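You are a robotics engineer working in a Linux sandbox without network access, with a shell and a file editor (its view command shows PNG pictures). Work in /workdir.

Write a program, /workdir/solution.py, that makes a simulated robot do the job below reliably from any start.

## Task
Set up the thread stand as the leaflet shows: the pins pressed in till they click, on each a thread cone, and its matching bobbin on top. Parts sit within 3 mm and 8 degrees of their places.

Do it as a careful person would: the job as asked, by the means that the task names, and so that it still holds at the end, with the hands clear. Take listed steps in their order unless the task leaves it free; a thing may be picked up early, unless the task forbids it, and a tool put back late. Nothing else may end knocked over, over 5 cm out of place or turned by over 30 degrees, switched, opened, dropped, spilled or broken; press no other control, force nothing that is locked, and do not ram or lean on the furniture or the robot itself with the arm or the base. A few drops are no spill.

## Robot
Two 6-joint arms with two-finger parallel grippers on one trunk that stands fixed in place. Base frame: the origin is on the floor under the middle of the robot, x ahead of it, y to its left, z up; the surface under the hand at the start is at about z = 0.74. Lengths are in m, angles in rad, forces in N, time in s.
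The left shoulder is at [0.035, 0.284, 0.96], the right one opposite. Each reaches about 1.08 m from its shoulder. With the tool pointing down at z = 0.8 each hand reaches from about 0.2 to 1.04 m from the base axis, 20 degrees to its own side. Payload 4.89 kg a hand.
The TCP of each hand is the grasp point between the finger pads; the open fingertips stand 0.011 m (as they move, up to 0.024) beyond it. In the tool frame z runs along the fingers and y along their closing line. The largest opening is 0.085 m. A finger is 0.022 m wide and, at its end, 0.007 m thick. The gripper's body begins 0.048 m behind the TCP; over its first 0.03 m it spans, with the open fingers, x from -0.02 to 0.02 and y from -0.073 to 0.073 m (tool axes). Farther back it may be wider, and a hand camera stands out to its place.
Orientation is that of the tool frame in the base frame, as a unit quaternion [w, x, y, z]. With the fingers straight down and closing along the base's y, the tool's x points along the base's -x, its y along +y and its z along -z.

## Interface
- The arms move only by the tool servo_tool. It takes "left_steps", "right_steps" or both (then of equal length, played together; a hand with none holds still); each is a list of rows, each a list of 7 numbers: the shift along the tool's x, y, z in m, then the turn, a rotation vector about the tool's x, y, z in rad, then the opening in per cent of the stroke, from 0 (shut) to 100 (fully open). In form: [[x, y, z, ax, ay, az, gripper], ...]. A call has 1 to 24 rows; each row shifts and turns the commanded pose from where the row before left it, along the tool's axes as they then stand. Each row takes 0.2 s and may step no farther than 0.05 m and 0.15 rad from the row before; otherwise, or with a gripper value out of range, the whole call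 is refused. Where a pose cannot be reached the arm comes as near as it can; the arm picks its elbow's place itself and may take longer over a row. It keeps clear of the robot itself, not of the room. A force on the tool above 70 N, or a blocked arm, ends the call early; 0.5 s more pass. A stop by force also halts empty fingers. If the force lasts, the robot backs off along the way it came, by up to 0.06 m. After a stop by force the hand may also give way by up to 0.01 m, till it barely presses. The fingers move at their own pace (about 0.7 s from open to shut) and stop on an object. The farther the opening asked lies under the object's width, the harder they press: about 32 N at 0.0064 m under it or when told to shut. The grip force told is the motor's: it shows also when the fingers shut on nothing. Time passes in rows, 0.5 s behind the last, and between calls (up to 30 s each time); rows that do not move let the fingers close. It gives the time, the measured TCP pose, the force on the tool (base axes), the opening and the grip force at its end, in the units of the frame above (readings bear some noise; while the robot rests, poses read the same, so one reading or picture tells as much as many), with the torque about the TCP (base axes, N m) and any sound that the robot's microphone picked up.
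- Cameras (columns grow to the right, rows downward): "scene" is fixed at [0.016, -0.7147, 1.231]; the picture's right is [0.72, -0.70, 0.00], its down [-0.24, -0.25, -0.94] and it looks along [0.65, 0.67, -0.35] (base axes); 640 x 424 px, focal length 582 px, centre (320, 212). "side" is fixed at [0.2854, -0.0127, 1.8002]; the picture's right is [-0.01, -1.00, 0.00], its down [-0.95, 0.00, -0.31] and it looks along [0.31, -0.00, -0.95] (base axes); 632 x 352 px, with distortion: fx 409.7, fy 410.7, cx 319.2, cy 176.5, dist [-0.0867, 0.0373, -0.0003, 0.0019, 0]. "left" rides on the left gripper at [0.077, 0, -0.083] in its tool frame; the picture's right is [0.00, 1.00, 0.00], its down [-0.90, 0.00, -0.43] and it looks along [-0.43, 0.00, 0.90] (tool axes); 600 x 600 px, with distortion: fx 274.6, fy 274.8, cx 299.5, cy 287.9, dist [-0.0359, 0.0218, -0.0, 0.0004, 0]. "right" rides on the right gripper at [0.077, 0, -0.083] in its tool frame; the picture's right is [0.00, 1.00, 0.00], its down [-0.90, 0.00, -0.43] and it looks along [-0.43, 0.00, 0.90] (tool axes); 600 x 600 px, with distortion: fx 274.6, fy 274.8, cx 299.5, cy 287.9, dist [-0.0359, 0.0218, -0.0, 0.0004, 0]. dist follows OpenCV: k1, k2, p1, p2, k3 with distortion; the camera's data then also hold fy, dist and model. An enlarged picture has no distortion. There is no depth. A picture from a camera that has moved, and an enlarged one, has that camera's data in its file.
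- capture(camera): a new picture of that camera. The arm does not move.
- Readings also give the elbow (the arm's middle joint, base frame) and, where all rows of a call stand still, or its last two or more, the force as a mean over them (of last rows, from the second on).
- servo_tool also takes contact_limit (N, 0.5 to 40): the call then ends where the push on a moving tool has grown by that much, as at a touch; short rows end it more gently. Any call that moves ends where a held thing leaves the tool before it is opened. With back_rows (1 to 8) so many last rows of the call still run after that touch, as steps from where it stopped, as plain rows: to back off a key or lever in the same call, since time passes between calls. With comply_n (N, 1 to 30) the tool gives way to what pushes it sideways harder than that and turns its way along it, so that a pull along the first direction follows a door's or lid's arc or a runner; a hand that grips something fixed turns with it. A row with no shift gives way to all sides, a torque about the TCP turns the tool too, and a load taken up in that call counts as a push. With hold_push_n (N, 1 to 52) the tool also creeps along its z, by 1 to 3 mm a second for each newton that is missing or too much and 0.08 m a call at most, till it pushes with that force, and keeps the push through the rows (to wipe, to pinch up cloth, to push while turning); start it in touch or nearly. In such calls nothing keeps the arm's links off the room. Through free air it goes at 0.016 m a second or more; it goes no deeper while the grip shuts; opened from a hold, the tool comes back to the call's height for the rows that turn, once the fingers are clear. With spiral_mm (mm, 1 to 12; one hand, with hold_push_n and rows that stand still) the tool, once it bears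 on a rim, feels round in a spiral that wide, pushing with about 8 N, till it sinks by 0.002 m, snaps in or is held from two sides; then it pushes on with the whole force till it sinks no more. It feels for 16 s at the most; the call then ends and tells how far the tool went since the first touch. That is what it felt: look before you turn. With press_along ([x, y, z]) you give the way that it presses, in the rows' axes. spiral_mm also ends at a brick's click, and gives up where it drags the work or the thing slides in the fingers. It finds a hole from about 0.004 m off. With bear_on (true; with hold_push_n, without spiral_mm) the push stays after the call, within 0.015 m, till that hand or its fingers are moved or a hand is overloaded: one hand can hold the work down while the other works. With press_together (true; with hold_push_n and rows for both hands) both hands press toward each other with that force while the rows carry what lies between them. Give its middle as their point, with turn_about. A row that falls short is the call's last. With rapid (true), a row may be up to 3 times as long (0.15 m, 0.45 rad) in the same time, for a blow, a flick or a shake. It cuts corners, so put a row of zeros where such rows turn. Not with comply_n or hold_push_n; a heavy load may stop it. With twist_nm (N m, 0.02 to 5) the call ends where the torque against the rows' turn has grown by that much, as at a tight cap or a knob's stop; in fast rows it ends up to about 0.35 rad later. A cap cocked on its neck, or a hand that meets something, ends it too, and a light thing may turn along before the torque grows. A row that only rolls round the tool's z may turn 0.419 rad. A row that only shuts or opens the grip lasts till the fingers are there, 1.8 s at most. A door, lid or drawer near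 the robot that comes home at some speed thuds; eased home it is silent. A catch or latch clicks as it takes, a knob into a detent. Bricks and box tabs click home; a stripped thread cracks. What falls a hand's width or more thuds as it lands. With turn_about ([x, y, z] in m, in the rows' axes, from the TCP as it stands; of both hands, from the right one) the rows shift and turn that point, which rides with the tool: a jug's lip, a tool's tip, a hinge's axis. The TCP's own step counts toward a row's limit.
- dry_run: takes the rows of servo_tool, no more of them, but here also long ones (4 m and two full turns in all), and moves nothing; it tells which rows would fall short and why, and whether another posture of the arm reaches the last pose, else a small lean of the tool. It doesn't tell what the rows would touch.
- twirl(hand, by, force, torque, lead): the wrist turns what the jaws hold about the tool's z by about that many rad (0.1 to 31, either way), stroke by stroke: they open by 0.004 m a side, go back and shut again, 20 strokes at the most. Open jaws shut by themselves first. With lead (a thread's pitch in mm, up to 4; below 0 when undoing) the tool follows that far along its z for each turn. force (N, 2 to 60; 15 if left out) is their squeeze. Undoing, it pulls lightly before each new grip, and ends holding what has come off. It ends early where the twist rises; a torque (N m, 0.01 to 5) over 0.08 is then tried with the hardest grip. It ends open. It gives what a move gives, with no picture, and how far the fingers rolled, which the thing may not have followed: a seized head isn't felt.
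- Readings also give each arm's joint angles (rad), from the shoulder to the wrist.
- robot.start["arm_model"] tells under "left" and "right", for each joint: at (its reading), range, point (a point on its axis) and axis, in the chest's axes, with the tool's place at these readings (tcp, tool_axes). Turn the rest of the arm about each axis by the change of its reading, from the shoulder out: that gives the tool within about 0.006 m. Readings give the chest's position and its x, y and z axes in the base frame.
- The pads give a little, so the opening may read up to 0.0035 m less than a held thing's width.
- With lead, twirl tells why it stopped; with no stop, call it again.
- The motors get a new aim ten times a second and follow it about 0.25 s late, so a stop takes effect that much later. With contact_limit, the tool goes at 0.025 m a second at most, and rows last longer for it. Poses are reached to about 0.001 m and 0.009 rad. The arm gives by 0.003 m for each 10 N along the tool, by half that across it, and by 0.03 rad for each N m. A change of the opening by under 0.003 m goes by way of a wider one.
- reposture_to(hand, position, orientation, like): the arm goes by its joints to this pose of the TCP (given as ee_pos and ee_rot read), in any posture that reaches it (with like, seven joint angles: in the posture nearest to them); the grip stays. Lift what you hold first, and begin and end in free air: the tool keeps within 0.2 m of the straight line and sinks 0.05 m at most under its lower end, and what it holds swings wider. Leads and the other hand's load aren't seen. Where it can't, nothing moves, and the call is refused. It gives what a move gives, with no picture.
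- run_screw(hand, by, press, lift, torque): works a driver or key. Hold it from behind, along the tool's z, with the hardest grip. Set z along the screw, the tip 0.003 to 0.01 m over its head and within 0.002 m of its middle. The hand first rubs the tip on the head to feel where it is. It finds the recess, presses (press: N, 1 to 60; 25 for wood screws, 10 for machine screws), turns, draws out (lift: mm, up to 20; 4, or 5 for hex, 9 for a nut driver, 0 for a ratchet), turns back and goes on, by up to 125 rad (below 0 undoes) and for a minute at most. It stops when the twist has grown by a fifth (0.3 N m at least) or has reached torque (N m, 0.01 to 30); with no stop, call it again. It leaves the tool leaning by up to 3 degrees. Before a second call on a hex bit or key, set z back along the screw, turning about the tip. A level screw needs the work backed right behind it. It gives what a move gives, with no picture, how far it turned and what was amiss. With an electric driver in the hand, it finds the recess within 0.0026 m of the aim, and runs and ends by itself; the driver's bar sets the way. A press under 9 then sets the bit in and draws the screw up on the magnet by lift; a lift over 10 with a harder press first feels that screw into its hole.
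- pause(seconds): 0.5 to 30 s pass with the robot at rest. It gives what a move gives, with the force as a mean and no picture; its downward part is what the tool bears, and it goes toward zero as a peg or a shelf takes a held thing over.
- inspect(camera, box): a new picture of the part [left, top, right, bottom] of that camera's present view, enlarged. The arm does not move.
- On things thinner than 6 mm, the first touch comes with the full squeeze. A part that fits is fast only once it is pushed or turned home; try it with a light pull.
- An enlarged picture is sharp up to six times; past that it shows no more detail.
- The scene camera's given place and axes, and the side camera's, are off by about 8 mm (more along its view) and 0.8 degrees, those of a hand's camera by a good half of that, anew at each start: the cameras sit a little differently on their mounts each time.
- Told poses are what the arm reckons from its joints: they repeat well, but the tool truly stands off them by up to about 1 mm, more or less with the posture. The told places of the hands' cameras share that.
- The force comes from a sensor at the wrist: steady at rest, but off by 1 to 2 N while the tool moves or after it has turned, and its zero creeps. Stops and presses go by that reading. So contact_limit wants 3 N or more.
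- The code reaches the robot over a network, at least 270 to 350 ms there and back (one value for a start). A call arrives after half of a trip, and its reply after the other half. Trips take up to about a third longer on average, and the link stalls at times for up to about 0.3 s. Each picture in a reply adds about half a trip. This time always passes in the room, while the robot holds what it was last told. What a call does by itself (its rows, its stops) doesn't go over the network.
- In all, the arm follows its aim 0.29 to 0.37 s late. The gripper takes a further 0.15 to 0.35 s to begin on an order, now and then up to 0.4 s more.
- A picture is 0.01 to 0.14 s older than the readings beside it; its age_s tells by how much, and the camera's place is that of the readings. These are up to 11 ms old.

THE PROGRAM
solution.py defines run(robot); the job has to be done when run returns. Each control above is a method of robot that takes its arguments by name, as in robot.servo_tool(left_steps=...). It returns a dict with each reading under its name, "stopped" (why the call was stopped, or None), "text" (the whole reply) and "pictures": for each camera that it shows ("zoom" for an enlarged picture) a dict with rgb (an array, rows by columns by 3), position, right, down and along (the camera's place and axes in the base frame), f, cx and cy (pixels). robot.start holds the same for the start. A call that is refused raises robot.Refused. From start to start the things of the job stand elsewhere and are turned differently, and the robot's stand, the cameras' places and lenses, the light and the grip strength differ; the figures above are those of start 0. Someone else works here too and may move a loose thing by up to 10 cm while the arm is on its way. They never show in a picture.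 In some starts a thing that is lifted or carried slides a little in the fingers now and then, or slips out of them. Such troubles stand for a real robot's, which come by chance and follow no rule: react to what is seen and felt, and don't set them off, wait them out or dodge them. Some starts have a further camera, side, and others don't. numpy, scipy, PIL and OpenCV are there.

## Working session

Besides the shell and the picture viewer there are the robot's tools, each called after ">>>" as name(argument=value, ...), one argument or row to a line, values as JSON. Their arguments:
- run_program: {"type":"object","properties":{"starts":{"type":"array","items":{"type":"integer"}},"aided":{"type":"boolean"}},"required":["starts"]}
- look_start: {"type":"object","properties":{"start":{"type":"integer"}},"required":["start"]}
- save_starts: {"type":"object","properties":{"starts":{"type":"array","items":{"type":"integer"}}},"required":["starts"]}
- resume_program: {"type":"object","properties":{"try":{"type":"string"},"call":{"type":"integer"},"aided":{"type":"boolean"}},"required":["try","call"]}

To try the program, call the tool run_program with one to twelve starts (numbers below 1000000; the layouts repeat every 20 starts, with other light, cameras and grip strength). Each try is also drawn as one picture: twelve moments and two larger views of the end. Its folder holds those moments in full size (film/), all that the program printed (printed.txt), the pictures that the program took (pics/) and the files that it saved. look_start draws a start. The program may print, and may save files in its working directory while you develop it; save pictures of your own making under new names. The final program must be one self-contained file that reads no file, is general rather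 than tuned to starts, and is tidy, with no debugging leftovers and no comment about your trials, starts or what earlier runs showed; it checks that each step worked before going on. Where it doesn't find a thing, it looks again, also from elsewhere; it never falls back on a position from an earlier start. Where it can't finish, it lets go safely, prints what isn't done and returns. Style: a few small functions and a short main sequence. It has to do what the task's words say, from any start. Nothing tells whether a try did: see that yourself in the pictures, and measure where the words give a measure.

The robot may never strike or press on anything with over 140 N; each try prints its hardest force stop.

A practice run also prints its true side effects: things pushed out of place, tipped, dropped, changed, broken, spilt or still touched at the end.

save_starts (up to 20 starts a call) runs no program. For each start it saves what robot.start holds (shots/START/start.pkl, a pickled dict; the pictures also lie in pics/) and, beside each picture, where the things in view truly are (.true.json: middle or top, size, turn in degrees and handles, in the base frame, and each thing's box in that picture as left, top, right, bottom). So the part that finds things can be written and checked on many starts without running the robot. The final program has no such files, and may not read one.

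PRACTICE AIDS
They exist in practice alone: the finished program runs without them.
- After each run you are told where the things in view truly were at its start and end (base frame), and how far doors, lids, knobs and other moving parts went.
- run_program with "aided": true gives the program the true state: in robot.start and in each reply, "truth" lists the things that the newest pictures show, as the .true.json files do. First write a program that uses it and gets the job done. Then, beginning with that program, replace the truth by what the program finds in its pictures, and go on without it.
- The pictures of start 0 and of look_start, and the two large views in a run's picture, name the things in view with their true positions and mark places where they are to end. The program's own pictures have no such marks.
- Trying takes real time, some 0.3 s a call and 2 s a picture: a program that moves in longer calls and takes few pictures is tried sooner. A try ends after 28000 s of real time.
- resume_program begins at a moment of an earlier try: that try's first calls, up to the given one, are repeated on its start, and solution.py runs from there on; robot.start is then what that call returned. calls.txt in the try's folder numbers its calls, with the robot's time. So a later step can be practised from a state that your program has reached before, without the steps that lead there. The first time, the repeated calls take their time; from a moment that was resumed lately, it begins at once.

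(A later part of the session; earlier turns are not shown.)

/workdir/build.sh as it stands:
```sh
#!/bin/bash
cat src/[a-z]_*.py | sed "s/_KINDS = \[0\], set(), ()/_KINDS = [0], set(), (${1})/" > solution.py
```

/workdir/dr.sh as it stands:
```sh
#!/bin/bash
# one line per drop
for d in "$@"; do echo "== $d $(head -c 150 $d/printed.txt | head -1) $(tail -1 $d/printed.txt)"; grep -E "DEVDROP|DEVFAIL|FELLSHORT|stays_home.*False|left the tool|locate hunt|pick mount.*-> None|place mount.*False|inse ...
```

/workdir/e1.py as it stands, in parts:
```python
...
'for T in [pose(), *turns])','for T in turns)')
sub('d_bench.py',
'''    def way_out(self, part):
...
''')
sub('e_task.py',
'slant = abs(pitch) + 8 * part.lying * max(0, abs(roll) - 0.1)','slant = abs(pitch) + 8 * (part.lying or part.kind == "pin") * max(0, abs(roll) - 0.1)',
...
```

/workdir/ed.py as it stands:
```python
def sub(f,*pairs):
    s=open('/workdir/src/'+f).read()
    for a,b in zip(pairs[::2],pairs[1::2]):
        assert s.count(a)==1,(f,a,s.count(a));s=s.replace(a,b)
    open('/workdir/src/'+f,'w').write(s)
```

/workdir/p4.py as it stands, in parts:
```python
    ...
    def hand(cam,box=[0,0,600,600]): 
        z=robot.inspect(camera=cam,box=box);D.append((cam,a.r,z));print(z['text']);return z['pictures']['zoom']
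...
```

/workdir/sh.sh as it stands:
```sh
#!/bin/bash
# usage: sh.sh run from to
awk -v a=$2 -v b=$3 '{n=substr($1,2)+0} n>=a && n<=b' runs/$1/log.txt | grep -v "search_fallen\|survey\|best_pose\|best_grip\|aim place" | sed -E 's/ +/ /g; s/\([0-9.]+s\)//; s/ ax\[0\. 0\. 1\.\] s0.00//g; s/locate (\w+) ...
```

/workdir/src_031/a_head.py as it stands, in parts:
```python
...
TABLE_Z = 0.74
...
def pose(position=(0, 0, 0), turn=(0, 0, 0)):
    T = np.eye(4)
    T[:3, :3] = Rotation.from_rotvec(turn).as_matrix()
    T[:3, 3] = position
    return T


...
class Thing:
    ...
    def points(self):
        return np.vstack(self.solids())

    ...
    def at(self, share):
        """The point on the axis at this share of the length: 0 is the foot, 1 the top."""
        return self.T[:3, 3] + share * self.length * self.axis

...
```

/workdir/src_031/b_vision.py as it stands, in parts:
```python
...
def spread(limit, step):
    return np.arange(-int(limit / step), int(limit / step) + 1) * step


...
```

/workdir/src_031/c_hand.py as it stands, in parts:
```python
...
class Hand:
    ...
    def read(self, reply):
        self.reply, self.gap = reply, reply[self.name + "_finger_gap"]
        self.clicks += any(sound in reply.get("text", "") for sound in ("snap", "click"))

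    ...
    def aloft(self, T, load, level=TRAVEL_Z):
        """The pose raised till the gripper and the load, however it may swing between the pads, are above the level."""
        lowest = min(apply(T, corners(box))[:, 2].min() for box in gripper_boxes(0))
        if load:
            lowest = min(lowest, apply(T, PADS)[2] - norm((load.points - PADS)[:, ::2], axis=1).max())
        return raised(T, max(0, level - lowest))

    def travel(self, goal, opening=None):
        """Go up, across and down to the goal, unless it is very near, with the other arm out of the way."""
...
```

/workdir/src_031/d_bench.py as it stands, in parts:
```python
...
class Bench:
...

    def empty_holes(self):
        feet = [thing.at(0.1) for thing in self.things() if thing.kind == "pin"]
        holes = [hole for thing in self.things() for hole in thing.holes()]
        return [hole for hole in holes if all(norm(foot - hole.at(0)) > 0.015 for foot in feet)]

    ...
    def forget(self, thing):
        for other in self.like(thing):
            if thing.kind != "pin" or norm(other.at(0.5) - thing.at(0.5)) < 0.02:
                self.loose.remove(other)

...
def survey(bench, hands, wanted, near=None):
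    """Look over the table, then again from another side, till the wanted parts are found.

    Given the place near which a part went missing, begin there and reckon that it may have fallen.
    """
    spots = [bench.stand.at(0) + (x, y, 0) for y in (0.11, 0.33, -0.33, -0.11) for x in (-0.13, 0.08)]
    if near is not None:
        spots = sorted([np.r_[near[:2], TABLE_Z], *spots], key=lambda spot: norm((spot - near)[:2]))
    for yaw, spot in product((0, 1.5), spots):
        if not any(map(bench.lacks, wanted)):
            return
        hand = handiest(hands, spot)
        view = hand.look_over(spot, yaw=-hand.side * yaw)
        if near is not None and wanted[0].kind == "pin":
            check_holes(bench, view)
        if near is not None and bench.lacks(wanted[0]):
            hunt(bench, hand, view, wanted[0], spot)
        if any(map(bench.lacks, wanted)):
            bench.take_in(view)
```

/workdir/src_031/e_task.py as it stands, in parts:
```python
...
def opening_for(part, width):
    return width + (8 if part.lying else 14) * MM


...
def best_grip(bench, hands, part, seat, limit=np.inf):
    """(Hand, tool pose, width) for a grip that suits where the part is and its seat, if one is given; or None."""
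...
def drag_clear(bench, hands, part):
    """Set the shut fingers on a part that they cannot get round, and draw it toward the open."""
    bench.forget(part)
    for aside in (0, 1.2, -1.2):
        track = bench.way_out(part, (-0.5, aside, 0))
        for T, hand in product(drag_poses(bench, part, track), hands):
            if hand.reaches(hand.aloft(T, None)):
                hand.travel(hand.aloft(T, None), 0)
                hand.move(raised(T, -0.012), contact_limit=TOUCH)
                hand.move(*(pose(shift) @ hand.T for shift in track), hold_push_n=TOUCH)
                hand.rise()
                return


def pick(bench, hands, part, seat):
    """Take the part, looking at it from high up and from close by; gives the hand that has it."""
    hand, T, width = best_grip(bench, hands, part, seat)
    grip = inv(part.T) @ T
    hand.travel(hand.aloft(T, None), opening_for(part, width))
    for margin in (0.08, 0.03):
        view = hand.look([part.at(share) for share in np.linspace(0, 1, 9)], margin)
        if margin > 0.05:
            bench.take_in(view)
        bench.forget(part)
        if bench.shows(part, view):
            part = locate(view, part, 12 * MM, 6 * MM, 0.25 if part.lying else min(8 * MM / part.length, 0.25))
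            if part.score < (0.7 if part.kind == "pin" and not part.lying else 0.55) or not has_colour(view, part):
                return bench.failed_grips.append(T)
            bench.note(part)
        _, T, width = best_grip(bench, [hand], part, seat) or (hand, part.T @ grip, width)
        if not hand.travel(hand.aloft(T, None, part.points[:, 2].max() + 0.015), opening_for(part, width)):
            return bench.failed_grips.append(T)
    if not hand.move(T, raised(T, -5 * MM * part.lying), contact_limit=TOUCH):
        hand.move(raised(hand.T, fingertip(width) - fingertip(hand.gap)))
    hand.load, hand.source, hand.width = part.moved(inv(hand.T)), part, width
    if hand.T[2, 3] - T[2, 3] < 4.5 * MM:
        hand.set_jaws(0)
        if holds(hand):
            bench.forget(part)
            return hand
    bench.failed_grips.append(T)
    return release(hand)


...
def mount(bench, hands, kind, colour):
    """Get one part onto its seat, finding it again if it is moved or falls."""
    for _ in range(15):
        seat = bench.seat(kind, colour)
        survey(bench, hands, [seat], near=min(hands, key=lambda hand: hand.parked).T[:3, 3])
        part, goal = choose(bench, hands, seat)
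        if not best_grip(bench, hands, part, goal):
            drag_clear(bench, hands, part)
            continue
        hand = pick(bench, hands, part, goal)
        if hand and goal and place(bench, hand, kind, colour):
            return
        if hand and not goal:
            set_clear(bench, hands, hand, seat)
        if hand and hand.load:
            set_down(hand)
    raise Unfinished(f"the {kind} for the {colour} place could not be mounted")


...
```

```bash
cd /workdir; W=900 ./dr.sh runs/031*; ./sh.sh 031_start15 278 376 160 | grep -v "view" | head -120
```

```text
== runs/031_start1 Stopped: DEV END. t [397, 1194.2] cpu 386

#145 DROP at row 5 of 16;#146 heard: thud;#172 set_clear;
#198 DROP at row 3 of 16;#199 heard: thud;
#230 DROP at row 5 of 20;
#262 DROP at row 5 of 16;#263 heard: thud;#289 set_clear;
#313 DROP at row 6 of 16;#314 heard: thud;
#345 DROP at row 10 of 14;#360 drag_clear;#377 set_clear;

== runs/031_start12 DEVFAIL cone blue no blue cone was found t [403, 1400.4] cpu 544

#143 DROP at row 12 of 17;#144 heard: thud;#167 set_clear;
#191 DROP at row 11 of 14;#245 set_clear;
#271 DROP at row 4 of 14;#272 heard: thud;
#304 DROP at row 11 of 15;#327 set_clear;
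#351 DROP at row 4 of 15;#402 DEVFAIL cone blue no blue cone was found;

== runs/031_start15 DEVFAIL cone green DEV CAP t [376, 1058.8] cpu 299

#143 DROP at row 11 of 16;#144 heard: thud;#166 set_clear;
#191 DROP at row 6 of 14;#192 heard: thud;#213 set_clear;
#237 DROP at row 9 of 17;#238 heard: thud;#260 set_clear;
#285 DROP at row 14 of 17;#304 pick None ;#314 pick None ;#323 pick None ;#334 pick None ;#343 pick None ;#353 pick None ;#363 pick None ;#373 pick None ;#374 DEVFAIL cone green DEV CAP;

== runs/031_start6 Stopped: DEV END. t [425, 1297.3] cpu 396

#144 DROP at row 9 of 12;#169 set_clear;
#195 DROP at row 14 of 16;#222 set_clear;
#249 DROP at row 9 of 15;#250 heard: thud;#274 set_clear;
#299 DROP at row 7 of 14;#300 heard: thud;#327 set_clear;
#351 DROP at row 9 of 18;#352 heard: thud;
#383 DROP at row 8 of 16;#407 set_clear;

#278 r 15 [ 419.5 -519.2 1038.2] F [0.6, 0.8, 0.0] gap 47.3 0.1 
#279 l 18 [782.5 221.1 925.3] F [-0.5, 0.6, 0.2] gap 47.3 0.1 
#280 pick -> cone/green@[783.2 221.5 742.9] ax[-0.003 -0.001 1. ] s0.92 
#281 l 8 [782.6 222.2 837.5] F [0.4, 0.2, 0.8] gap 47.3 0.1 
#282 pick -> cone/green@[783.2 221.1 743.1] ax[-0.003 -0.001 1. ] s0.95 
#283 l 2 [782.5 222.3 838.8] F [0.3, 0.3, 0.5] gap 47.3 0.0 
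#284 l 3 cl4 [783.4 222.1 797.4] F [-0.6, 0.4, 0.2] gap 47.3 0.0 
#285 l 1 [783.5 222.1 797.7] F [-0.7, 0.0, 0.3] gap 34.3 40.5 
#285 pick -> left 
#285 DEVDROP at row 14 of 17
#286 l 17 [717.6 -64.4 936. ] F [-0.1, -0.1, -0.5] gap 38.5 0.0 
#287 l 4 [717.7 -64.3 936.1] F [-0.2, 0.1, -0.4] gap 0.0 32.7 
#288 l 1 [717.7 -64.4 936.1] F [-0.2, 0.1, -0.8] gap 0.0 33.0 
#289 l 1 [717.7 -64.3 936.1] F [-0.1, 0.1, -1.0] gap 47.3 0.0 
#290 l 2 [717.7 -64.3 936.1] F [-0.1, 0.4, -0.7] gap 47.3 0.1 
#291 see_seat -> cone/green@[690.8 -61.2 771.2] ax[-0. 0.002 1. ] s0.26 
#291 sits place left cone/green@[703.2 -57.3 774. ] -> False 
#291 place place left cone green -> False 
#292 l 10 [ 758.1 -63.9 1020.2] F [-0.3, -0.3, -0.2] gap 47.3 0.0 
#294 l 7 [ 753.1 -107.6 962.3] F [-0.4, 0.6, 0.1] gap 47.3 0.1 
#295 note cone/green@[702.9 -83.9 783.5] ax[ 0.389 -0.902 0.185] s0.86
#295 choose -> (cone/green@[702.9 -83.9 783.5] ax[ 0.389 -0.902 0.185] s0.86 None) 
#296 l 17 [ 703.9 -111.1 922.5] F [-1.2, -1.3, 0.5] gap 64.5 0.1 
#297 pick -> cone/green@[703.1 -84.1 783.8] ax[ 0.384 -0.904 0.188] s0.81 
#298 l 7 [ 704.6 -112. 847.1] F [-1.3, -1.6, 0.5] gap 64.5 0.1 
#299 pick -> cone/green@[703.1 -84.1 784. ] ax[ 0.386 -0.904 0.185] s0.86 
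#300 l 2 [ 704.8 -112. 847.4] F [-1.6, -1.0, 0.4] gap 64.5 0.1 
#301 l 3 cl4 [ 705. -111.4 827.4] F [0.4, 0.1, 0.5] gap 64.5 0.2 stopped in row 2 (left hand): TOUCH
#302 l 1 [ 705.1 -111.4 829.5] F [0.0, -0.4, -0.8] gap 64.5 0.1 
#303 l 1 [ 705.1 -111.4 829.5] F [-0.2, -0.2, -0.5] gap 64.5 0.1 
#304 l 4 [ 705.2 -111.1 922.7] F [0.7, 0.0, -0.5] gap 64.5 0.0 
#304 pick -> None 
#304 choose -> (cone/green@[703.1 -84.1 784. ] ax[ 0.386 -0.904 0.185] s0.86 None) 
#305 l 24 [ 705. -110.8 927.1] F [2.0, 2.2, -1.8] gap 64.5 0.1 
#306 l 16 [ 704.7 -111.1 922.1] F [2.5, 1.4, -1.7] gap 64.5 0.2 
#307 pick -> cone/green@[703.1 -83.9 783.6] ax[ 0.385 -0.902 0.194] s0.78 
#308 l 7 [ 704.4 -111. 847.7] F [2.5, 1.6, -1.6] gap 64.5 0.0 
#309 pick -> cone/green@[702.8 -83.6 783.7] ax[ 0.385 -0.902 0.195] s0.86 
#310 l 2 [ 704.5 -111. 847.9] F [2.4, 0.9, -1.9] gap 64.5 0.1 
#311 l 3 cl4 [ 704.5 -111. 828. ] F [-0.4, 0.6, 1.3] gap 64.5 0.3 stopped in row 2 (left hand): TOUCH
#312 l 1 [ 704.6 -110.6 829.9] F [-0.5, 0.5, 0.4] gap 64.5 0.0 
#313 l 1 [ 704.6 -110.7 830. ] F [0.1, 0.3, 0.7] gap 64.5 0.0 
#314 l 4 [ 704.6 -110.9 923.1] F [-0.2, 0.5, -0.1] gap 64.5 0.0 
#314 pick -> None 
#314 choose -> (cone/green@[702.8 -83.6 783.7] ax[ 0.385 -0.902 0.195] s0.86 None) 
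#315 l 8 [ 705.3 -109.3 925.8] F [-0.4, 0.7, 0.1] gap 64.5 0.1 
#316 pick -> cone/green@[702.9 -84. 783.4] ax[ 0.385 -0.902 0.193] s0.80 
#317 l 7 [ 706.1 -110.3 850.1] F [-0.5, 0.8, 0.3] gap 64.5 0.0 
#318 pick -> cone/green@[702.7 -83.5 783.6] ax[ 0.386 -0.903 0.19 ] s0.91 
#319 l 2 [ 705.6 -109.5 850. ] F [-0.2, 0.6, 0.0] gap 64.5 0.1 
#320 l 3 cl4 [ 705.9 -109.3 829. ] F [-0.3, 0.5, -0.5] gap 64.5 0.5 stopped in row 2 (left hand): TOUCH
#321 l 1 [ 705. -110.2 831.2] F [-0.4, 0.4, 0.1] gap 64.5 0.0 
#322 l 1 [ 705.1 -110.1 831.1] F [0.0, 0.0, 0.0] gap 64.5 0.1 
#323 l 4 [ 705.5 -109.4 925.6] F [0.2, 0.0, -0.1] gap 64.5 0.1 
#323 pick -> None 
#323 choose -> (cone/green@[702.7 -83.5 783.6] ax[ 0.386 -0.903 0.19 ] s0.91 None) 
#324 l 24 [ 453. 445.1 1025.5] F [-0.9, -0.3, 1.4] gap 64.5 0.0 
#325 l 3 [ 419. 520.6 1039.4] F [-1.6, -0.5, 1.2] gap 64.5 0.1 
#326 r 18 [ 703.4 -108.3 925.3] F [-0.7, -0.6, 0.2] gap 64.0 0.0 
#327 pick -> cone/green@[705. -84.1 783.7] ax[ 0.361 -0.913 0.187] s0.79 
#328 r 7 [ 706.2 -110.3 849.9] F [-0.9, -0.4, 0.1] gap 64.0 0.1 
#329 pick -> cone/green@[704.8 -84.3 783.9] ax[ 0.363 -0.914 0.183] s0.89 
#330 r 2 [ 706.1 -110.2 850. ] F [-0.5, -0.7, 0.2] gap 64.0 0.0 
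#331 r 3 cl4 [ 706.4 -110. 829.1] F [0.1, 0.3, 0.5] gap 64.0 0.1 stopped in row 2 (right hand): TOUCH
#332 r 1 [ 706.3 -110. 831.1] F [0.3, -0.1, 0.0] gap 64.0 0.1 
#333 r 1 [ 706.3 -110. 831.2] F [0.3, 0.1, 0.1] gap 64.0 0.0 
#334 r 4 [ 706.3 -110.5 925.2] F [0.0, 0.2, -0.5] gap 64.0 0.1 
#334 pick -> None 
#334 choose -> (cone/green@[704.8 -84.3 783.9] ax[ 0.363 -0.914 0.183] s0.89 None) 
#335 r 8 [ 704.3 -111.6 921.7] F [-0.1, -0.3, 0.0] gap 64.0 0.1 
#336 pick -> cone/green@[705.2 -84.1 783.7] ax[ 0.359 -0.913 0.193] s0.76 
#337 r 7 [ 705.7 -111.2 846.6] F [-0.4, -0.2, 0.1] gap 64.0 0.2 
#338 pick -> cone/green@[705.1 -83.9 784.1] ax[ 0.361 -0.913 0.19 ] s0.86 
#339 r 2 [ 704.2 -111.5 846.4] F [-0.1, -0.2, 0.1] gap 64.0 0.0 
#340 r 3 cl4 [ 704.2 -111.3 827.3] F [0.0, 0.1, 0.8] gap 64.0 0.1 stopped in row 2 (right hand): TOUCH
#341 r 1 [ 704.3 -111.1 829.5] F [0.0, 0.2, -0.2] gap 64.0 0.1 
#342 r 1 [ 704.4 -111.1 829.4] F [-0.2, 0.1, -0.1] gap 64.0 0.1 
#343 r 4 [ 704.7 -111.3 922.1] F [0.1, -0.3, -0.4] gap 64.0 0.0 
#343 pick -> None 
#343 choose -> (cone/green@[705.1 -83.9 784.1] ax[ 0.361 -0.913 0.19 ] s0.86 None) 
#344 r 24 [ 705.8 -111. 926. ] F [2.6, 2.8, -2.8] gap 64.0 0.0 
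#345 r 16 [ 705.8 -110.5 921.6] F [3.1, 3.4, -3.7] gap 64.0 0.1 
#346 pick -> cone/green@[705.1 -84.4 783.5] ax[ 0.36 -0.913 0.193] s0.79 
#347 r 7 [ 705.2 -111.5 847.1] F [2.7, 3.2, -3.5] gap 64.0 0.1 
#348 pick -> cone/green@[705. -84.2 783.5] ax[ 0.359 -0.913 0.193] s0.86 
#349 r 2 [ 704.9 -111.1 847. ] F [3.2, 3.1, -3.9] gap 64.0 0.0 
#350 r 3 cl4 [ 704.6 -110.9 827.4] F [-0.1, 0.0, 1.6] gap 64.0 0.4 stopped in row 2 (right hand): TOUCH
#351 r 1 [ 704.6 -110.7 829.3] F [0.3, 0.6, 0.3] gap 64.0 0.0 
#352 r 1 [ 704.7 -110.7 829.4] F [0.3, 0.6, 0.3] gap 64.0 0.1 
#353 r 4 [ 705.1 -110.7 921.7] F [0.0, 0.2, -0.3] gap 64.0 0.1 
#353 pick -> None 
#353 choose -> (cone/green@[705. -84.2 783.5] ax[ 0.359 -0.913 0.193] s0.86 None) 
#354 r 24 [ 706.8 -110.8 925.7] F [-1.6, -1.8, 2.3] gap 64.0 0.2 
#355 r 14 [ 706.1 -110.2 925. ] F [-2.8, -3.0, 4.2] gap 64.0 0.0 
#356 pick -> cone/green@[705.3 -84. 783.4] ax[ 0.351 -0.915 0.198] s0.78 
#357 r 7 [ 706.8 -110.6 849.6] F [-3.1, -2.9, 3.4] gap 64.0 0.1 
#358 pick -> cone/green@[705.5 -83.6 783.6] ax[ 0.355 -0.915 0.19 ] s0.90 
#359 r 2 [ 706.7 -109.8 850. ] F [-3.0, -2.9, 4.2] gap 64.0 0.0 
#360 r 3 cl4 [ 706.8 -109.4 829.1] F [-0.4, 0.1, -0.2] gap 64.0 0.2 stopped in row 2 (right hand): TOUCH
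#361 r 1 [ 706.6 -109.3 831.2] F [0.2, 0.1, -0.8] gap 64.0 0.0 
#362 r 1 [ 706.7 -109.3 831.2] F [0.3, 0.0, -0.6] gap 64.0 0.0 
#363 r 4 [ 707. -109.2 925.1] F [0.3, 0.1, -0.5] gap 64.0 0.0 
#363 pick -> None 
#363 choose -> (cone/green@[705.5 -83.6 783.6] ax[ 0.355 -0.915 0.19 ] s0.90 None) 
#364 r 24 [ 706.4 -110.1 926.5] F [2.2, 2.7, -3.7] gap 64.0 0.1 
#365 r 14 [ 706.3 -110. 925.7] F [2.6, 3.2, -4.5] gap 64.0 0.0 
#366 pick -> cone/green@[704.8 -84.4 783.3] ax[ 0.359 -0.913 0.192] s0.82 
#367 r 7 [ 706.3 -110.1 849.6] F [3.1, 3.0, -4.4] gap 64.0 0.0 
#368 pick -> cone/green@[705. -83.9 783.7] ax[ 0.359 -0.914 0.192] s0.91 
#369 r 2 [ 706.3 -110.2 849.7] F [3.0, 2.9, -4.3] gap 64.0 0.0 
#370 r 3 cl4 [ 706.3 -110.3 829.3] F [0.0, 0.5, 0.1] gap 64.0 0.3 stopped in row 2 (right hand): TOUCH
#371 r 1 [ 706.3 -110.1 831.6] F [0.0, 0.3, 0.1] gap 64.0 0.1 
#372 r 1 [ 706.3 -110.1 831.6] F [0.2, 0.5, 0.1] gap 64.0 0.1 
#373 r 4 [ 706.5 -110.3 925.1] F [0.4, 0.5, -0.2] gap 64.0 0.0 
#373 pick -> None 
#373 choose -> (cone/green@[705. -83.9 783.7] ax[ 0.359 -0.914 0.192] s0.91 None) 
#374 r 8 [ 704.3 -111.3 922. ] F [-0.6, 0.4, 0.4] gap 64.0 0.2 
#374 DEVFAIL cone green DEV CAP
#375 r 24 [ 452.6 -470.1 1023.9] F [-1.5, -0.8, 2.8] gap 64.0 0.1 
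#376 r 3 [ 418.1 -518.8 1037.8] F [-1.8, -0.8, 2.9] gap 64.0 0.0 
```

View /workdir/runs/031_start12/film.png

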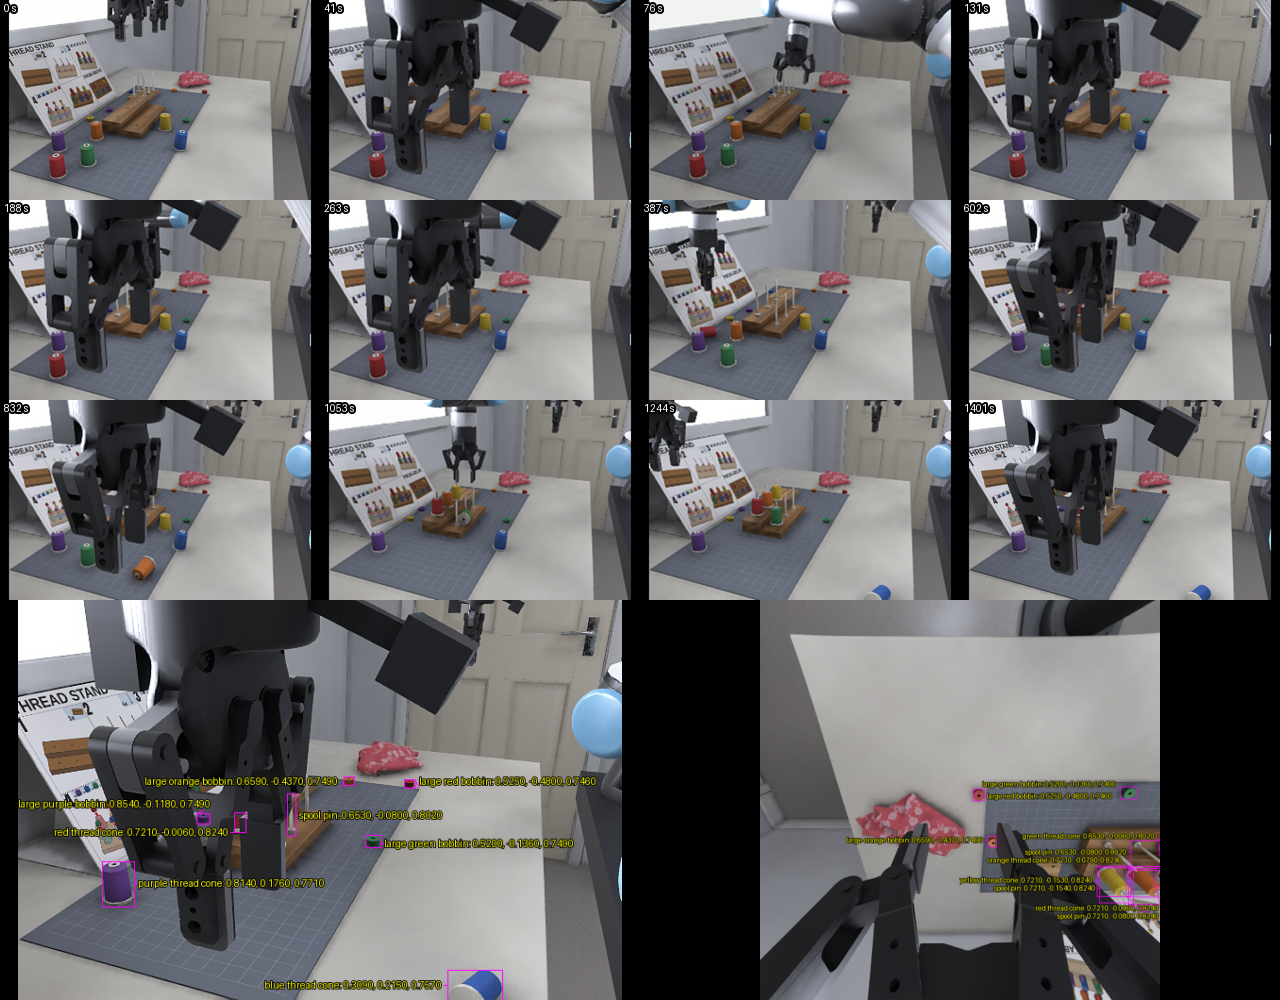

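```bash
cd /workdir && python - <<'EOF'
from ed import sub
sub('d_bench.py','''    if near is not None:
        spots = sorted(''','''    if near is not None:
        spots += [bench.stand.at(0) + (x, y, 0) for x in (-0.13, 0.08) for y in (0.5, -0.5)]
        spots += [np.array([0.36, y, TABLE_Z]) for y in spread(0.5, 0.24)]
        spots = sorted(''',
'''    def empty_holes(self):''','''    def stuck(self, part):
        """Whether several grips on this fallen part have failed."""
        return part.lying and sum(norm(T[:3, 3] - part.at(0.5)) < 0.05 for T in self.failed_grips) >= 3

    def empty_holes(self):''')
sub('e_task.py','''    bench.forget(part)
    for aside in (0, 1.2, -1.2):''','''    bench.forget(part)
    bench.failed_grips.clear()
    for aside in (0, 1.2, -1.2):''',
'''        if not hand.travel(hand.aloft(T, None, part.points[:, 2].max() + 0.015), opening_for(part, width)):
''','''        above = hand.aloft(T, None, part.points[:, 2].max() + 0.015)
        astride = above @ pose((0, (inv(above) @ T)[1, 3], 0))
        if not hand.travel(astride, opening_for(part, width)):
''',
'        if not best_grip(bench, hands, part, goal):\n','        if bench.stuck(part) or not best_grip(bench, hands, part, goal):\n')
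EOF
awk '{n=substr($1,2)+0} n>=191 && n<=240' runs/031_start12/log.txt | grep -E "search_fallen|note|locate" | sed -E 's/ +/ /g; s/\((leaflet|pin|cone|stand)[^>]*\) ->/->/' | sed -E 's/cone\/orange@\[72[^]]*\] ax\[0. 0. 1.\] s0.00//' | cut -c1-230;  python t45.py 031_start12:199,201,203,205,207 031_start15:295,299
```

```text
#197 t=494 locate see_seat  0.012 0.012 0.04 -> cone/orange@[712.6 -90. 796.9] ax[0.001 0.001 1. ] s0.16 (0.5s)
#199 t=498 search_fallen hunt  [ 0.73 -0.09 0.74] 0.15 -> cone/orange@[678.2 -51.1 784.2] ax[-0.998 0. -0.07 ] s0.71 (6.9s)
#201 t=508 search_fallen hunt  [ 0.65 -0.05 0.78] 0.03 -> cone/orange@[672.2 -34.6 808.2] ax[-0.998 0. -0.07 ] s0.56 (2.4s)
#204 t=547 search_fallen hunt  [ 0.77 -0.19 0.74] 0.15 -> cone/orange@[ 662.4 -199.5 784.2] ax[ 0.054 0.996 -0.07 ] s0.63 (6.6s)
#206 t=558 search_fallen hunt  [0.77 0.03 0.74] 0.15 -> cone/orange@[ 771.7 -121.3 808.2] ax[ 0.799 0.597 -0.07 ] s0.70 (7.1s)
#208 t=568 search_fallen hunt  [ 0.79 -0.1 0.81] 0.03 -> cone/orange@[ 797.9 -105.3 784.2] ax[ 0.525 -0.848 -0.07 ] s0.57 (2.5s)
#210 t=602 search_fallen hunt  [ 0.56 -0.19 0.74] 0.15 -> cone/orange@[ 681. -201.5 764.2] ax[ 0.054 0.996 -0.07 ] s0.79 (6.2s)
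#212 t=611 search_fallen hunt  [ 0.68 -0.17 0.76] 0.03 -> cone/orange@[ 671.5 -201. 764.2] ax[ 0.054 0.996 -0.07 ] s0.55 (2.4s)
#214 t=642 search_fallen hunt  [0.56 0.03 0.74] 0.15 -> cone/orange@[670.4 44.5 784.2] ax[ 0.054 -0.996 -0.07 ] s0.75 (7.0s)
#216 t=652 search_fallen hunt  [0.67 0.02 0.78] 0.03 -> cone/orange@[671.9 45. 764.2] ax[ 0.054 -0.996 -0.07 ] s0.50 (2.5s)
#218 t=686 search_fallen hunt  [ 0.77 -0.41 0.74] 0.15 -> cone/orange@[ 716.3 -271.5 784.2] ax[ 0.997 0.017 -0.07 ] s0.51 (6.4s)
#218 t=686 note bobbin/purple@[ 853.4 -115.6 742.9] ax[-0. 0. 1.] s0.72
#221 t=701 search_fallen hunt  [0.77 0.25 0.74] 0.15 -> cone/orange@[725.5 304.5 764.2] ax[ 0.054 -0.996 -0.07 ] s0.46 (6.7s)
#224 t=715 search_fallen hunt  [ 0.56 -0.41 0.74] 0.15 -> cone/orange@[ 690. -460.7 764.2] ax[ 0.054 0.996 -0.07 ] s0.51 (5.9s)
#227 t=729 search_fallen hunt  [0.56 0.25 0.74] 0.15 -> cone/orange@[546.1 304.5 764.2] ax[ 0.054 -0.996 -0.07 ] s0.46 (6.6s)
#229 t=741 search_fallen hunt  [ 0.73 -0.09 0.74] 0.15 -> cone/orange@[ 792.9 -134. 764.2] ax[ 0.799 0.597 -0.07 ] s1.03 (5.9s)
#231 t=752 search_fallen hunt  [ 0.82 -0.12 0.76] 0.03 -> cone/orange@[ 790.4 -135.5 764.2] ax[ 0.799 0.597 -0.07 ] s1.10 (2.4s)
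#231 t=752 note cone/orange@[ 790.9 -135.6 762.1] ax[ 0.817 0.569 -0.095] s0.88
#235 t=796 locate pick cone/orange@[ 790.9 -135.6 762.1] ax[ 0.817 0.569 -0.095] s0.88 0.012 0.006 0.25 -> cone/orange@[ 789. -135.3 761.6] ax[ 0.816 0.571 -0.089] s0.80 (1.1s)
#237 t=801 locate pick cone/orange@[ 789. -135.3 761.6] ax[ 0.816 0.571 -0.089] s0.80 0.012 0.006 0.25 -> cone/orange@[ 788.9 -135.2 762.3] ax[ 0.816 0.572 -0.084] s0.95 (1.1s)Traceback (most recent call last):
  File "/workdir/t45.py", line 6, in <module>
    v=view_at(r,int(c));im=draw(v,[]);im=cv2.resize(im,(300,300),interpolation=cv2.INTER_AREA);cv2.putText(im,f'{r[9:]}:{c}',(4,16),0,.5,(0,255,255));ims.append(im)
  File "/workdir/dev.py", line 41, in view_at
    e,f=log[idx[call]],fs[idx[call]+len(fs)-len(log)]
            ~~~^^^^^^
KeyError: 203
```

```bash
cd /workdir && sed -n 288,294p runs/031_start15/calls.txt | cut -c1-120; python mkresume.py 031_start15 290 cone green && tail -22 solution.py | cut -c1-200
```

```text
288 804.5 s servo_tool
289 806.3 s servo_tool
290 807.7 s servo_tool
291 808.0 s inspect
292 811.6 s servo_tool
293 811.9 s inspect
294 820.2 s servo_tool
_run = run
def run(robot):
    global _RNG
    _RNG = np.random.default_rng(int(list(robot.start['pictures'].values())[-1]['rgb'].sum()) if robot.start.get('pictures') else 0)
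    try: _run(_Robot(robot))
    except Exception: _p(_tb.format_exc()); print('CRASH', _tb.format_exc()[-300:])
    print('t', _N, 'cpu %.0f' % _time.process_time())

def _run(robot):
    hands = right, left = Hand(robot, "right"), Hand(robot, "left")
    right.other, left.other = left, right
    for h in hands: h.mount_error, h.height_error = np.array({'right': ([[0.9999939607079185, -0.0033625544588512454, 0.000878507371040157, -0.0006165861572235976], [0.0033610568984646814, 0.999992905
    b = Bench(Thing("stand", "wood", np.array([[1.0, 0.0, 0.0, 0.7372], [0.0, 1.0, 0.0, -0.13140000000000004], [0.0, 0.0, 1.0, 0.743], [0.0, 0.0, 0.0, 1.0]])), [('cone', 'green'), ('cone', 'blue'), ('
    b.loose = [Thing(k, c, np.array(T)) for k, c, T in [('block', 'wood', [[1.0, 0.0, 0.0, 0.8122], [0.0, 1.0, -0.0, -0.3637], [-0.0, 0.0, 1.0, 0.743], [0.0, 0.0, 0.0, 1.0]]), ('bobbin', 'blue', [[1.0
    mount(b, hands, *('cone', 'green'))
_init = Hand.__init__
def _i(self, robot, name):
    robot.start.setdefault("arm_model", {'left': {'point': [[0.06, 0.42, 0.0], [0.0346, 0.2843, 0.0], [0.0346, 0.2843, 0.0], [0.0706, 0.4109, 0.4248], [0.4498, 0.34, 0.3551], [0.4265, 0.2151, 0.3551],
    robot.start.setdefault("pictures", {}).update(robot.capture(camera=name)["pictures"])
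    for k, v in robot.pause(seconds=0.5).items(): robot.start.setdefault(k, v)
    _init(self, robot, name)
Hand.__init__ = _i
```

>>> resume_program(
  try="031_start15",
  call=290,
)

```text
start 15: the program ran to its end; ended at 1005 s after 53 calls; force stops 0; side effects: none; picture: runs/032_start15/film.png
truly, at the start (base frame, m): red thread cone middle [0.719, 0.205, 0.771], turned -67.0 degrees; large red bobbin middle [0.887, -0.494, 0.749], turned 151.0 degrees; orange thread cone middle [0.606, -0.094, 0.771], turned -120.0 degrees; large orange bobbin middle [0.737, -0.393, 0.749], turned -85.0 degrees; yellow thread cone middle [0.875, -0.035, 0.771], turned 177.0 degrees; large yellow bobbin middle [0.603, -0.246, 0.749], turned 35.0 degrees; green thread cone middle [0.783, 0.222, 0.771], turned -180.0 degrees; large green bobbin middle [0.77, -0.5, 0.749], turned -102.0 degrees; blue thread cone middle [0.685, 0.118, 0.771], turned -94.0 degrees; large blue bobbin middle [0.546, -0.172, 0.749], turned 63.0 degrees; purple thread cone middle [0.809, 0.098, 0.771], turned 13.0 degrees; large purple bobbin middle [0.817, -0.479, 0.749], turned -10.0 degrees; spool pin middle [0.788, -0.317, 0.798], turned -90.0 degrees; spool pin middle [0.788, -0.365, 0.798], turned -90.0 degrees; spool pin middle [0.788, -0.413, 0.798], turned -90.0 degrees; spool pin middle [0.836, -0.317, 0.798], turned -90.0 degrees
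truly, at the end (base frame, m): red thread cone middle [0.772, -0.057, 0.824], turned 53.0 degrees; large red bobbin middle [0.887, -0.494, 0.749], turned 151.0 degrees; orange thread cone middle [0.771, -0.13, 0.824], turned -172.0 degrees; large orange bobbin middle [0.737, -0.393, 0.749], turned -85.0 degrees; yellow thread cone middle [0.77, -0.204, 0.824], turned 82.0 degrees; large yellow bobbin middle [0.603, -0.246, 0.749], turned 35.0 degrees; green thread cone middle [0.702, -0.056, 0.802], turned 97.0 degrees; large green bobbin middle [0.77, -0.5, 0.749], turned -102.0 degrees; blue thread cone middle [0.685, 0.118, 0.771], turned -94.0 degrees; large blue bobbin middle [0.546, -0.172, 0.749], turned 63.0 degrees; purple thread cone middle [0.809, 0.098, 0.771], turned 13.0 degrees; large purple bobbin middle [0.817, -0.479, 0.749], turned -10.0 degrees; spool pin middle [0.771, -0.056, 0.824], turned -63.0 degrees; spool pin middle [0.771, -0.204, 0.824], turned -75.0 degrees; spool pin middle [0.703, -0.13, 0.802], turned -75.0 degrees; spool pin middle [0.771, -0.13, 0.824], turned -135.0 degrees
t [149, 1004.7] cpu 90
```

```bash
cd /workdir && ./sh.sh 032_start15 100 130 140 | grep -v view; python mkresume.py 031_start12 356 cone blue; sed -n 354,358p runs/031_start12/calls.txt
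```

```text
#100 choose -> (cone/green@[783.3 222.2 743. ] cone/green@[703.2 -57.4 774. ]) 
#101 l 13 [782.4 223.3 923. ] F [-0.3, 0.2, 0.0] gap 47.3 0.2 
#102 pick -> cone/green@[784.6 230.9 743.2] ax[-0.004 0.02 1. ] s0.25 
#102 pick -> None 
#103 l 8 [ 821.8 222.4 1020.7] F [-0.2, 0.3, -0.1] gap 47.3 0.0 
#105 l 7 [ 857.5 199.8 1022.7] F [-0.9, 0.1, -0.2] gap 47.3 0.0 
#107 l 10 [ 857.1 369.3 1023.5] F [-0.1, -0.4, -0.3] gap 47.3 0.1 
#109 l 12 [ 647.4 199.8 1024.4] F [-0.2, 0.0, 0.0] gap 47.3 0.0 
#111 l 10 [ 647.4 368.8 1023.5] F [-0.7, -0.1, 0.3] gap 47.3 0.0 
#113 l 15 [ 804. 8.5 1023.5] F [-0.4, 0.1, -0.1] gap 47.3 0.1 
#115 l 9 [ 752.6 -110.9 962.8] F [-0.2, 0.4, 0.3] gap 47.3 0.1 
#116 note cone/green@[702.7 -84. 783.7] ax[ 0.39 -0.902 0.184] s0.86
#116 choose -> (cone/green@[702.7 -84. 783.7] ax[ 0.39 -0.902 0.184] s0.86 None) 
#117 l 17 [ 703.8 -111.3 922.2] F [-0.9, -1.5, -0.2] gap 64.5 0.1 
#118 pick -> cone/green@[703. -84.2 783.8] ax[ 0.386 -0.903 0.188] s0.81 
#119 l 7 [ 700.9 -102.6 845.1] F [-0.9, -1.3, 0.4] gap 64.5 0.0 
#120 pick -> cone/green@[703.1 -84. 783.8] ax[ 0.385 -0.904 0.186] s0.82 
#121 l 2 [ 701. -102.5 845.3] F [-1.2, -1.8, 0.1] gap 64.5 0.1 
#122 l 3 cl4 [ 704.5 -111.7 790.4] F [-0.2, 0.8, 1.9] gap 64.5 0.2 
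#123 l 1 [ 704.2 -111.8 790.7] F [-0.2, 0.1, 3.1] gap 55.9 40.6 
#123 pick -> left 
#124 l 24 [ 647.5 -254.2 937.2] F [1.7, 3.0, -1.4] gap 55.9 40.0 
#125 l 24 [ 583.9 -410.9 876.4] F [2.0, 1.8, -2.4] gap 55.9 39.9 
#126 l 2 [ 583.6 -410.9 847.6] F [1.9, 1.6, -2.3] gap 55.9 40.4 
#127 l 3 cl4 [ 583.6 -410.5 771.7] F [-0.1, 0.4, 1.6] gap 55.9 40.8 stopped in row 3 (left hand): TOUCH
#128 l 1 [ 583.6 -410.5 771.7] F [-0.1, 0.2, 0.6] gap 55.9 40.5 
#129 l 1 [ 583.6 -410.5 771.8] F [-0.4, 0.2, 0.7] gap 64.5 0.0 
#130 l 5 [ 583.8 -410.6 925.3] F [0.0, 0.5, -0.4] gap 64.5 0.1 
#130 set_down set_clear left T[ 583.9 -411.3 771.6][3.082 0.783 0.099] -> True 
#130 set_clear mount (right left) left cone/green@[703.2 -57.4 774. ] -> None 
#130 choose -> (cone/green@[ 583.6 -439.1 764.2] ax[ 0.129 0.989 -0.07 ] s0.82 cone/green@[703.2 -57.4 774. ]) 
354 1151.9 s servo_tool
355 1153.7 s servo_tool
356 1155.0 s servo_tool
357 1155.4 s inspect
358 1159.1 s servo_tool
```

>>> resume_program(
  try="031_start12",
  call=356,
)

```text
start 12: the program ran to its end; ended at 1290 s after 36 calls; force stops 0; side effects: none; picture: runs/033_start12/film.png
truly, at the start (base frame, m): red thread cone middle [0.736, 0.274, 0.771], turned -71.0 degrees; large red bobbin middle [0.525, -0.48, 0.746], turned 0.0 degrees; orange thread cone middle [0.749, 0.08, 0.771], turned -38.0 degrees; large orange bobbin middle [0.659, -0.437, 0.749], turned 161.0 degrees; yellow thread cone middle [0.572, -0.056, 0.771], turned -97.0 degrees; large yellow bobbin middle [0.843, -0.024, 0.749], turned 143.0 degrees; green thread cone middle [0.695, 0.207, 0.771], turned -151.0 degrees; large green bobbin middle [0.52, -0.136, 0.749], turned 11.0 degrees; blue thread cone middle [0.49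, 0.042, 0.77], turned -46.0 degrees; large blue bobbin middle [0.838, -0.35, 0.749], turned -54.0 degrees; purple thread cone middle [0.814, 0.176, 0.771], turned -61.0 degrees; large purple bobbin middle [0.823, -0.121, 0.749], turned 118.0 degrees; spool pin middle [0.738, -0.267, 0.798], turned -90.0 degrees; spool pin middle [0.738, -0.315, 0.798], turned -90.0 degrees; spool pin middle [0.738, -0.363, 0.798], turned -90.0 degrees; spool pin middle [0.786, -0.267, 0.798], turned -90.0 degrees
truly, at the end (base frame, m): red thread cone middle [0.721, -0.006, 0.824], turned 7.0 degrees; large red bobbin middle [0.525, -0.48, 0.746], turned 0.0 degrees; orange thread cone middle [0.721, -0.079, 0.824], turned -38.0 degrees; large orange bobbin middle [0.659, -0.437, 0.749], turned 161.0 degrees; yellow thread cone middle [0.721, -0.153, 0.824], turned -83.0 degrees; large yellow bobbin middle [0.843, -0.024, 0.749], turned 143.0 degrees; green thread cone middle [0.653, -0.006, 0.802], turned -38.0 degrees; large green bobbin middle [0.52, -0.136, 0.749], turned 11.0 degrees; blue thread cone middle [0.652, -0.079, 0.802], turned 98.0 degrees; large blue bobbin middle [0.838, -0.35, 0.749], turned -54.0 degrees; purple thread cone middle [0.814, 0.176, 0.771], turned -61.0 degrees; large purple bobbin middle [0.854, -0.118, 0.749], turned 146.0 degrees; spool pin middle [0.721, -0.006, 0.824], turned -90.0 degrees; spool pin middle [0.721, -0.154, 0.824], turned -120.0 degrees; spool pin middle [0.653, -0.08, 0.802], turned -91.0 degrees; spool pin middle [0.721, -0.08, 0.824], turned -120.0 degrees
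t [132, 1289.0] cpu 72
```

```bash
cd /workdir && cp -r src src_033 && awk 'length>120{print FILENAME":"FNR": "$0}' src/[a-y]_*.py; cat src/[a-y]_*.py > /tmp/all.py; python - <<'EOF'
import ast,re,collections
s=open('/tmp/all.py').read();t=ast.parse(s)
words=collections.Counter(re.findall(r'\w+',s))
for n in ast.walk(t):
    if isinstance(n,ast.FunctionDef):
        if words[n.name]<2: print('unused',n.name)
        L=n.end_lineno-n.lineno+1
        if L>24: print('long',n.name,L)
        names=collections.Counter(x.id for x in ast.walk(n) if isinstance(x,ast.Name) and isinstance(x.ctx,ast.Load))
        for x in ast.walk(n):
            if isinstance(x,ast.Name) and isinstance(x.ctx,ast.Store) and not names[x.id] and x.id!='_': print('unused var',n.name,x.id)
        for a in n.args.args:
            if not names[a.arg]: print('unused arg',n.name,a.arg)
for n in t.body:
    if isinstance(n,ast.Assign) and words[n.targets[0].id]<2: print('unused const',n.targets[0].id)
print(len(s.splitlines()))
EOF
```

```text
src/a_head.py:140:         return self.kind in PROFILES and not self.lying and not other.lying and norm((self.at(0.5) - other.at(0.5))[:2]) < 0.01
src/a_head.py:153:         """About how far the nearest of the points stays from the thing; a shaft counts as too thick to pass between them."""
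src/a_head.py:160:         return min(np.max([out - max(radius, 7 * MM), up - height, -up], 0).min() for radius, height in PROFILES[self.kind])
src/a_head.py:233:     return np.vstack([list(product(*[np.linspace(a, b, 2 + int((b - a) / (8 * MM))) for a, b in box.T])) for box in boxes])
src/b_vision.py:113:     np.add.at(template, (row, column), np.c_[dy * dy - dx * dx, -2 * dx * dy, 0 * dx] / max(len(dx), view.enough * len(shown)))
src/b_vision.py:153:         motions = [np.broadcast_to(e, points.shape) for e in np.eye(3)] + [np.cross(e, points - middle) for e in np.eye(3)]
src/b_vision.py:158:             step = np.linalg.solve(slopes * weight @ slopes.T + np.diag(stiffness), slopes * weight @ offset - stiffness * total)
src/b_vision.py:161:     return replace(thing, score=np.sum(clear * np.exp(-(1.2 * offset / reach) ** 4)) / max(shown.sum(), view.enough * len(shown)))
src/c_hand.py:117:         half = np.clip(np.ptp(pixels, axis=0).max() / 2 + margin / whole.pixel_size(np.mean(points, 0)), size / 12, size / 2)
src/c_hand.py:141:     for aside, yaw, pitch in ((0.11, 0, 0), (0, 1.5, 0.45), (0, 0.8, -0.4), (-0.08, 0, 0), (0, -0.8, -0.4), (0, -1.5, 0.45)):
src/d_bench.py:53:         return len(self.like(part)) < sum(kind == part.kind and part.colour in (colour, "white") for kind, colour in self.todo)
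src/d_bench.py:57:         turns = [pose(turn=yaw * UP) @ LYING for yaw in (-2.3, -1.7, 1.7, 2.3)] if part.lying or part.kind == "pin" else [pose()]
src/d_bench.py:58:         spots = [part.resting(T, self.stand.at(0) + (x, y, 0)) for T in turns for x in (-0.15, -0.05) for y in spread(0.3, 0.04)]
src/e_task.py:14:         return tool_pose(height * MM * UP, 0, pitch, roll) @ pose((aside * MM, 0, depth * MM - fingertip(width * MM))), width * MM
src/e_task.py:21:     return ([grip(width, at, min(depth, 0.8 * width), pitch) for pitch in (-1.6, 1.6, -1.1, 1.1, -0.5) for at in heights] + ways
src/e_task.py:42:         if reached and hand.reaches(raised(hand.aloft(T, load), 0.02)) and min(points[:, 2].min(), wrist[:, 2].min() - 0.08) > TABLE_Z:
src/e_task.py:116:              for aside in sorted(spread(10 * MM, 3 * MM), key=abs) for lean in (0, 0.3) for yaw in spread(1.6, np.pi / 2)]
src/e_task.py:294:     print("Not done: " + ", ".join(f"{colour} {kind}" for kind, colour in todo) if todo else "The thread stand is set up.")
long scan 37
long pick 30
unused run
unused arg aloft self
1070
```

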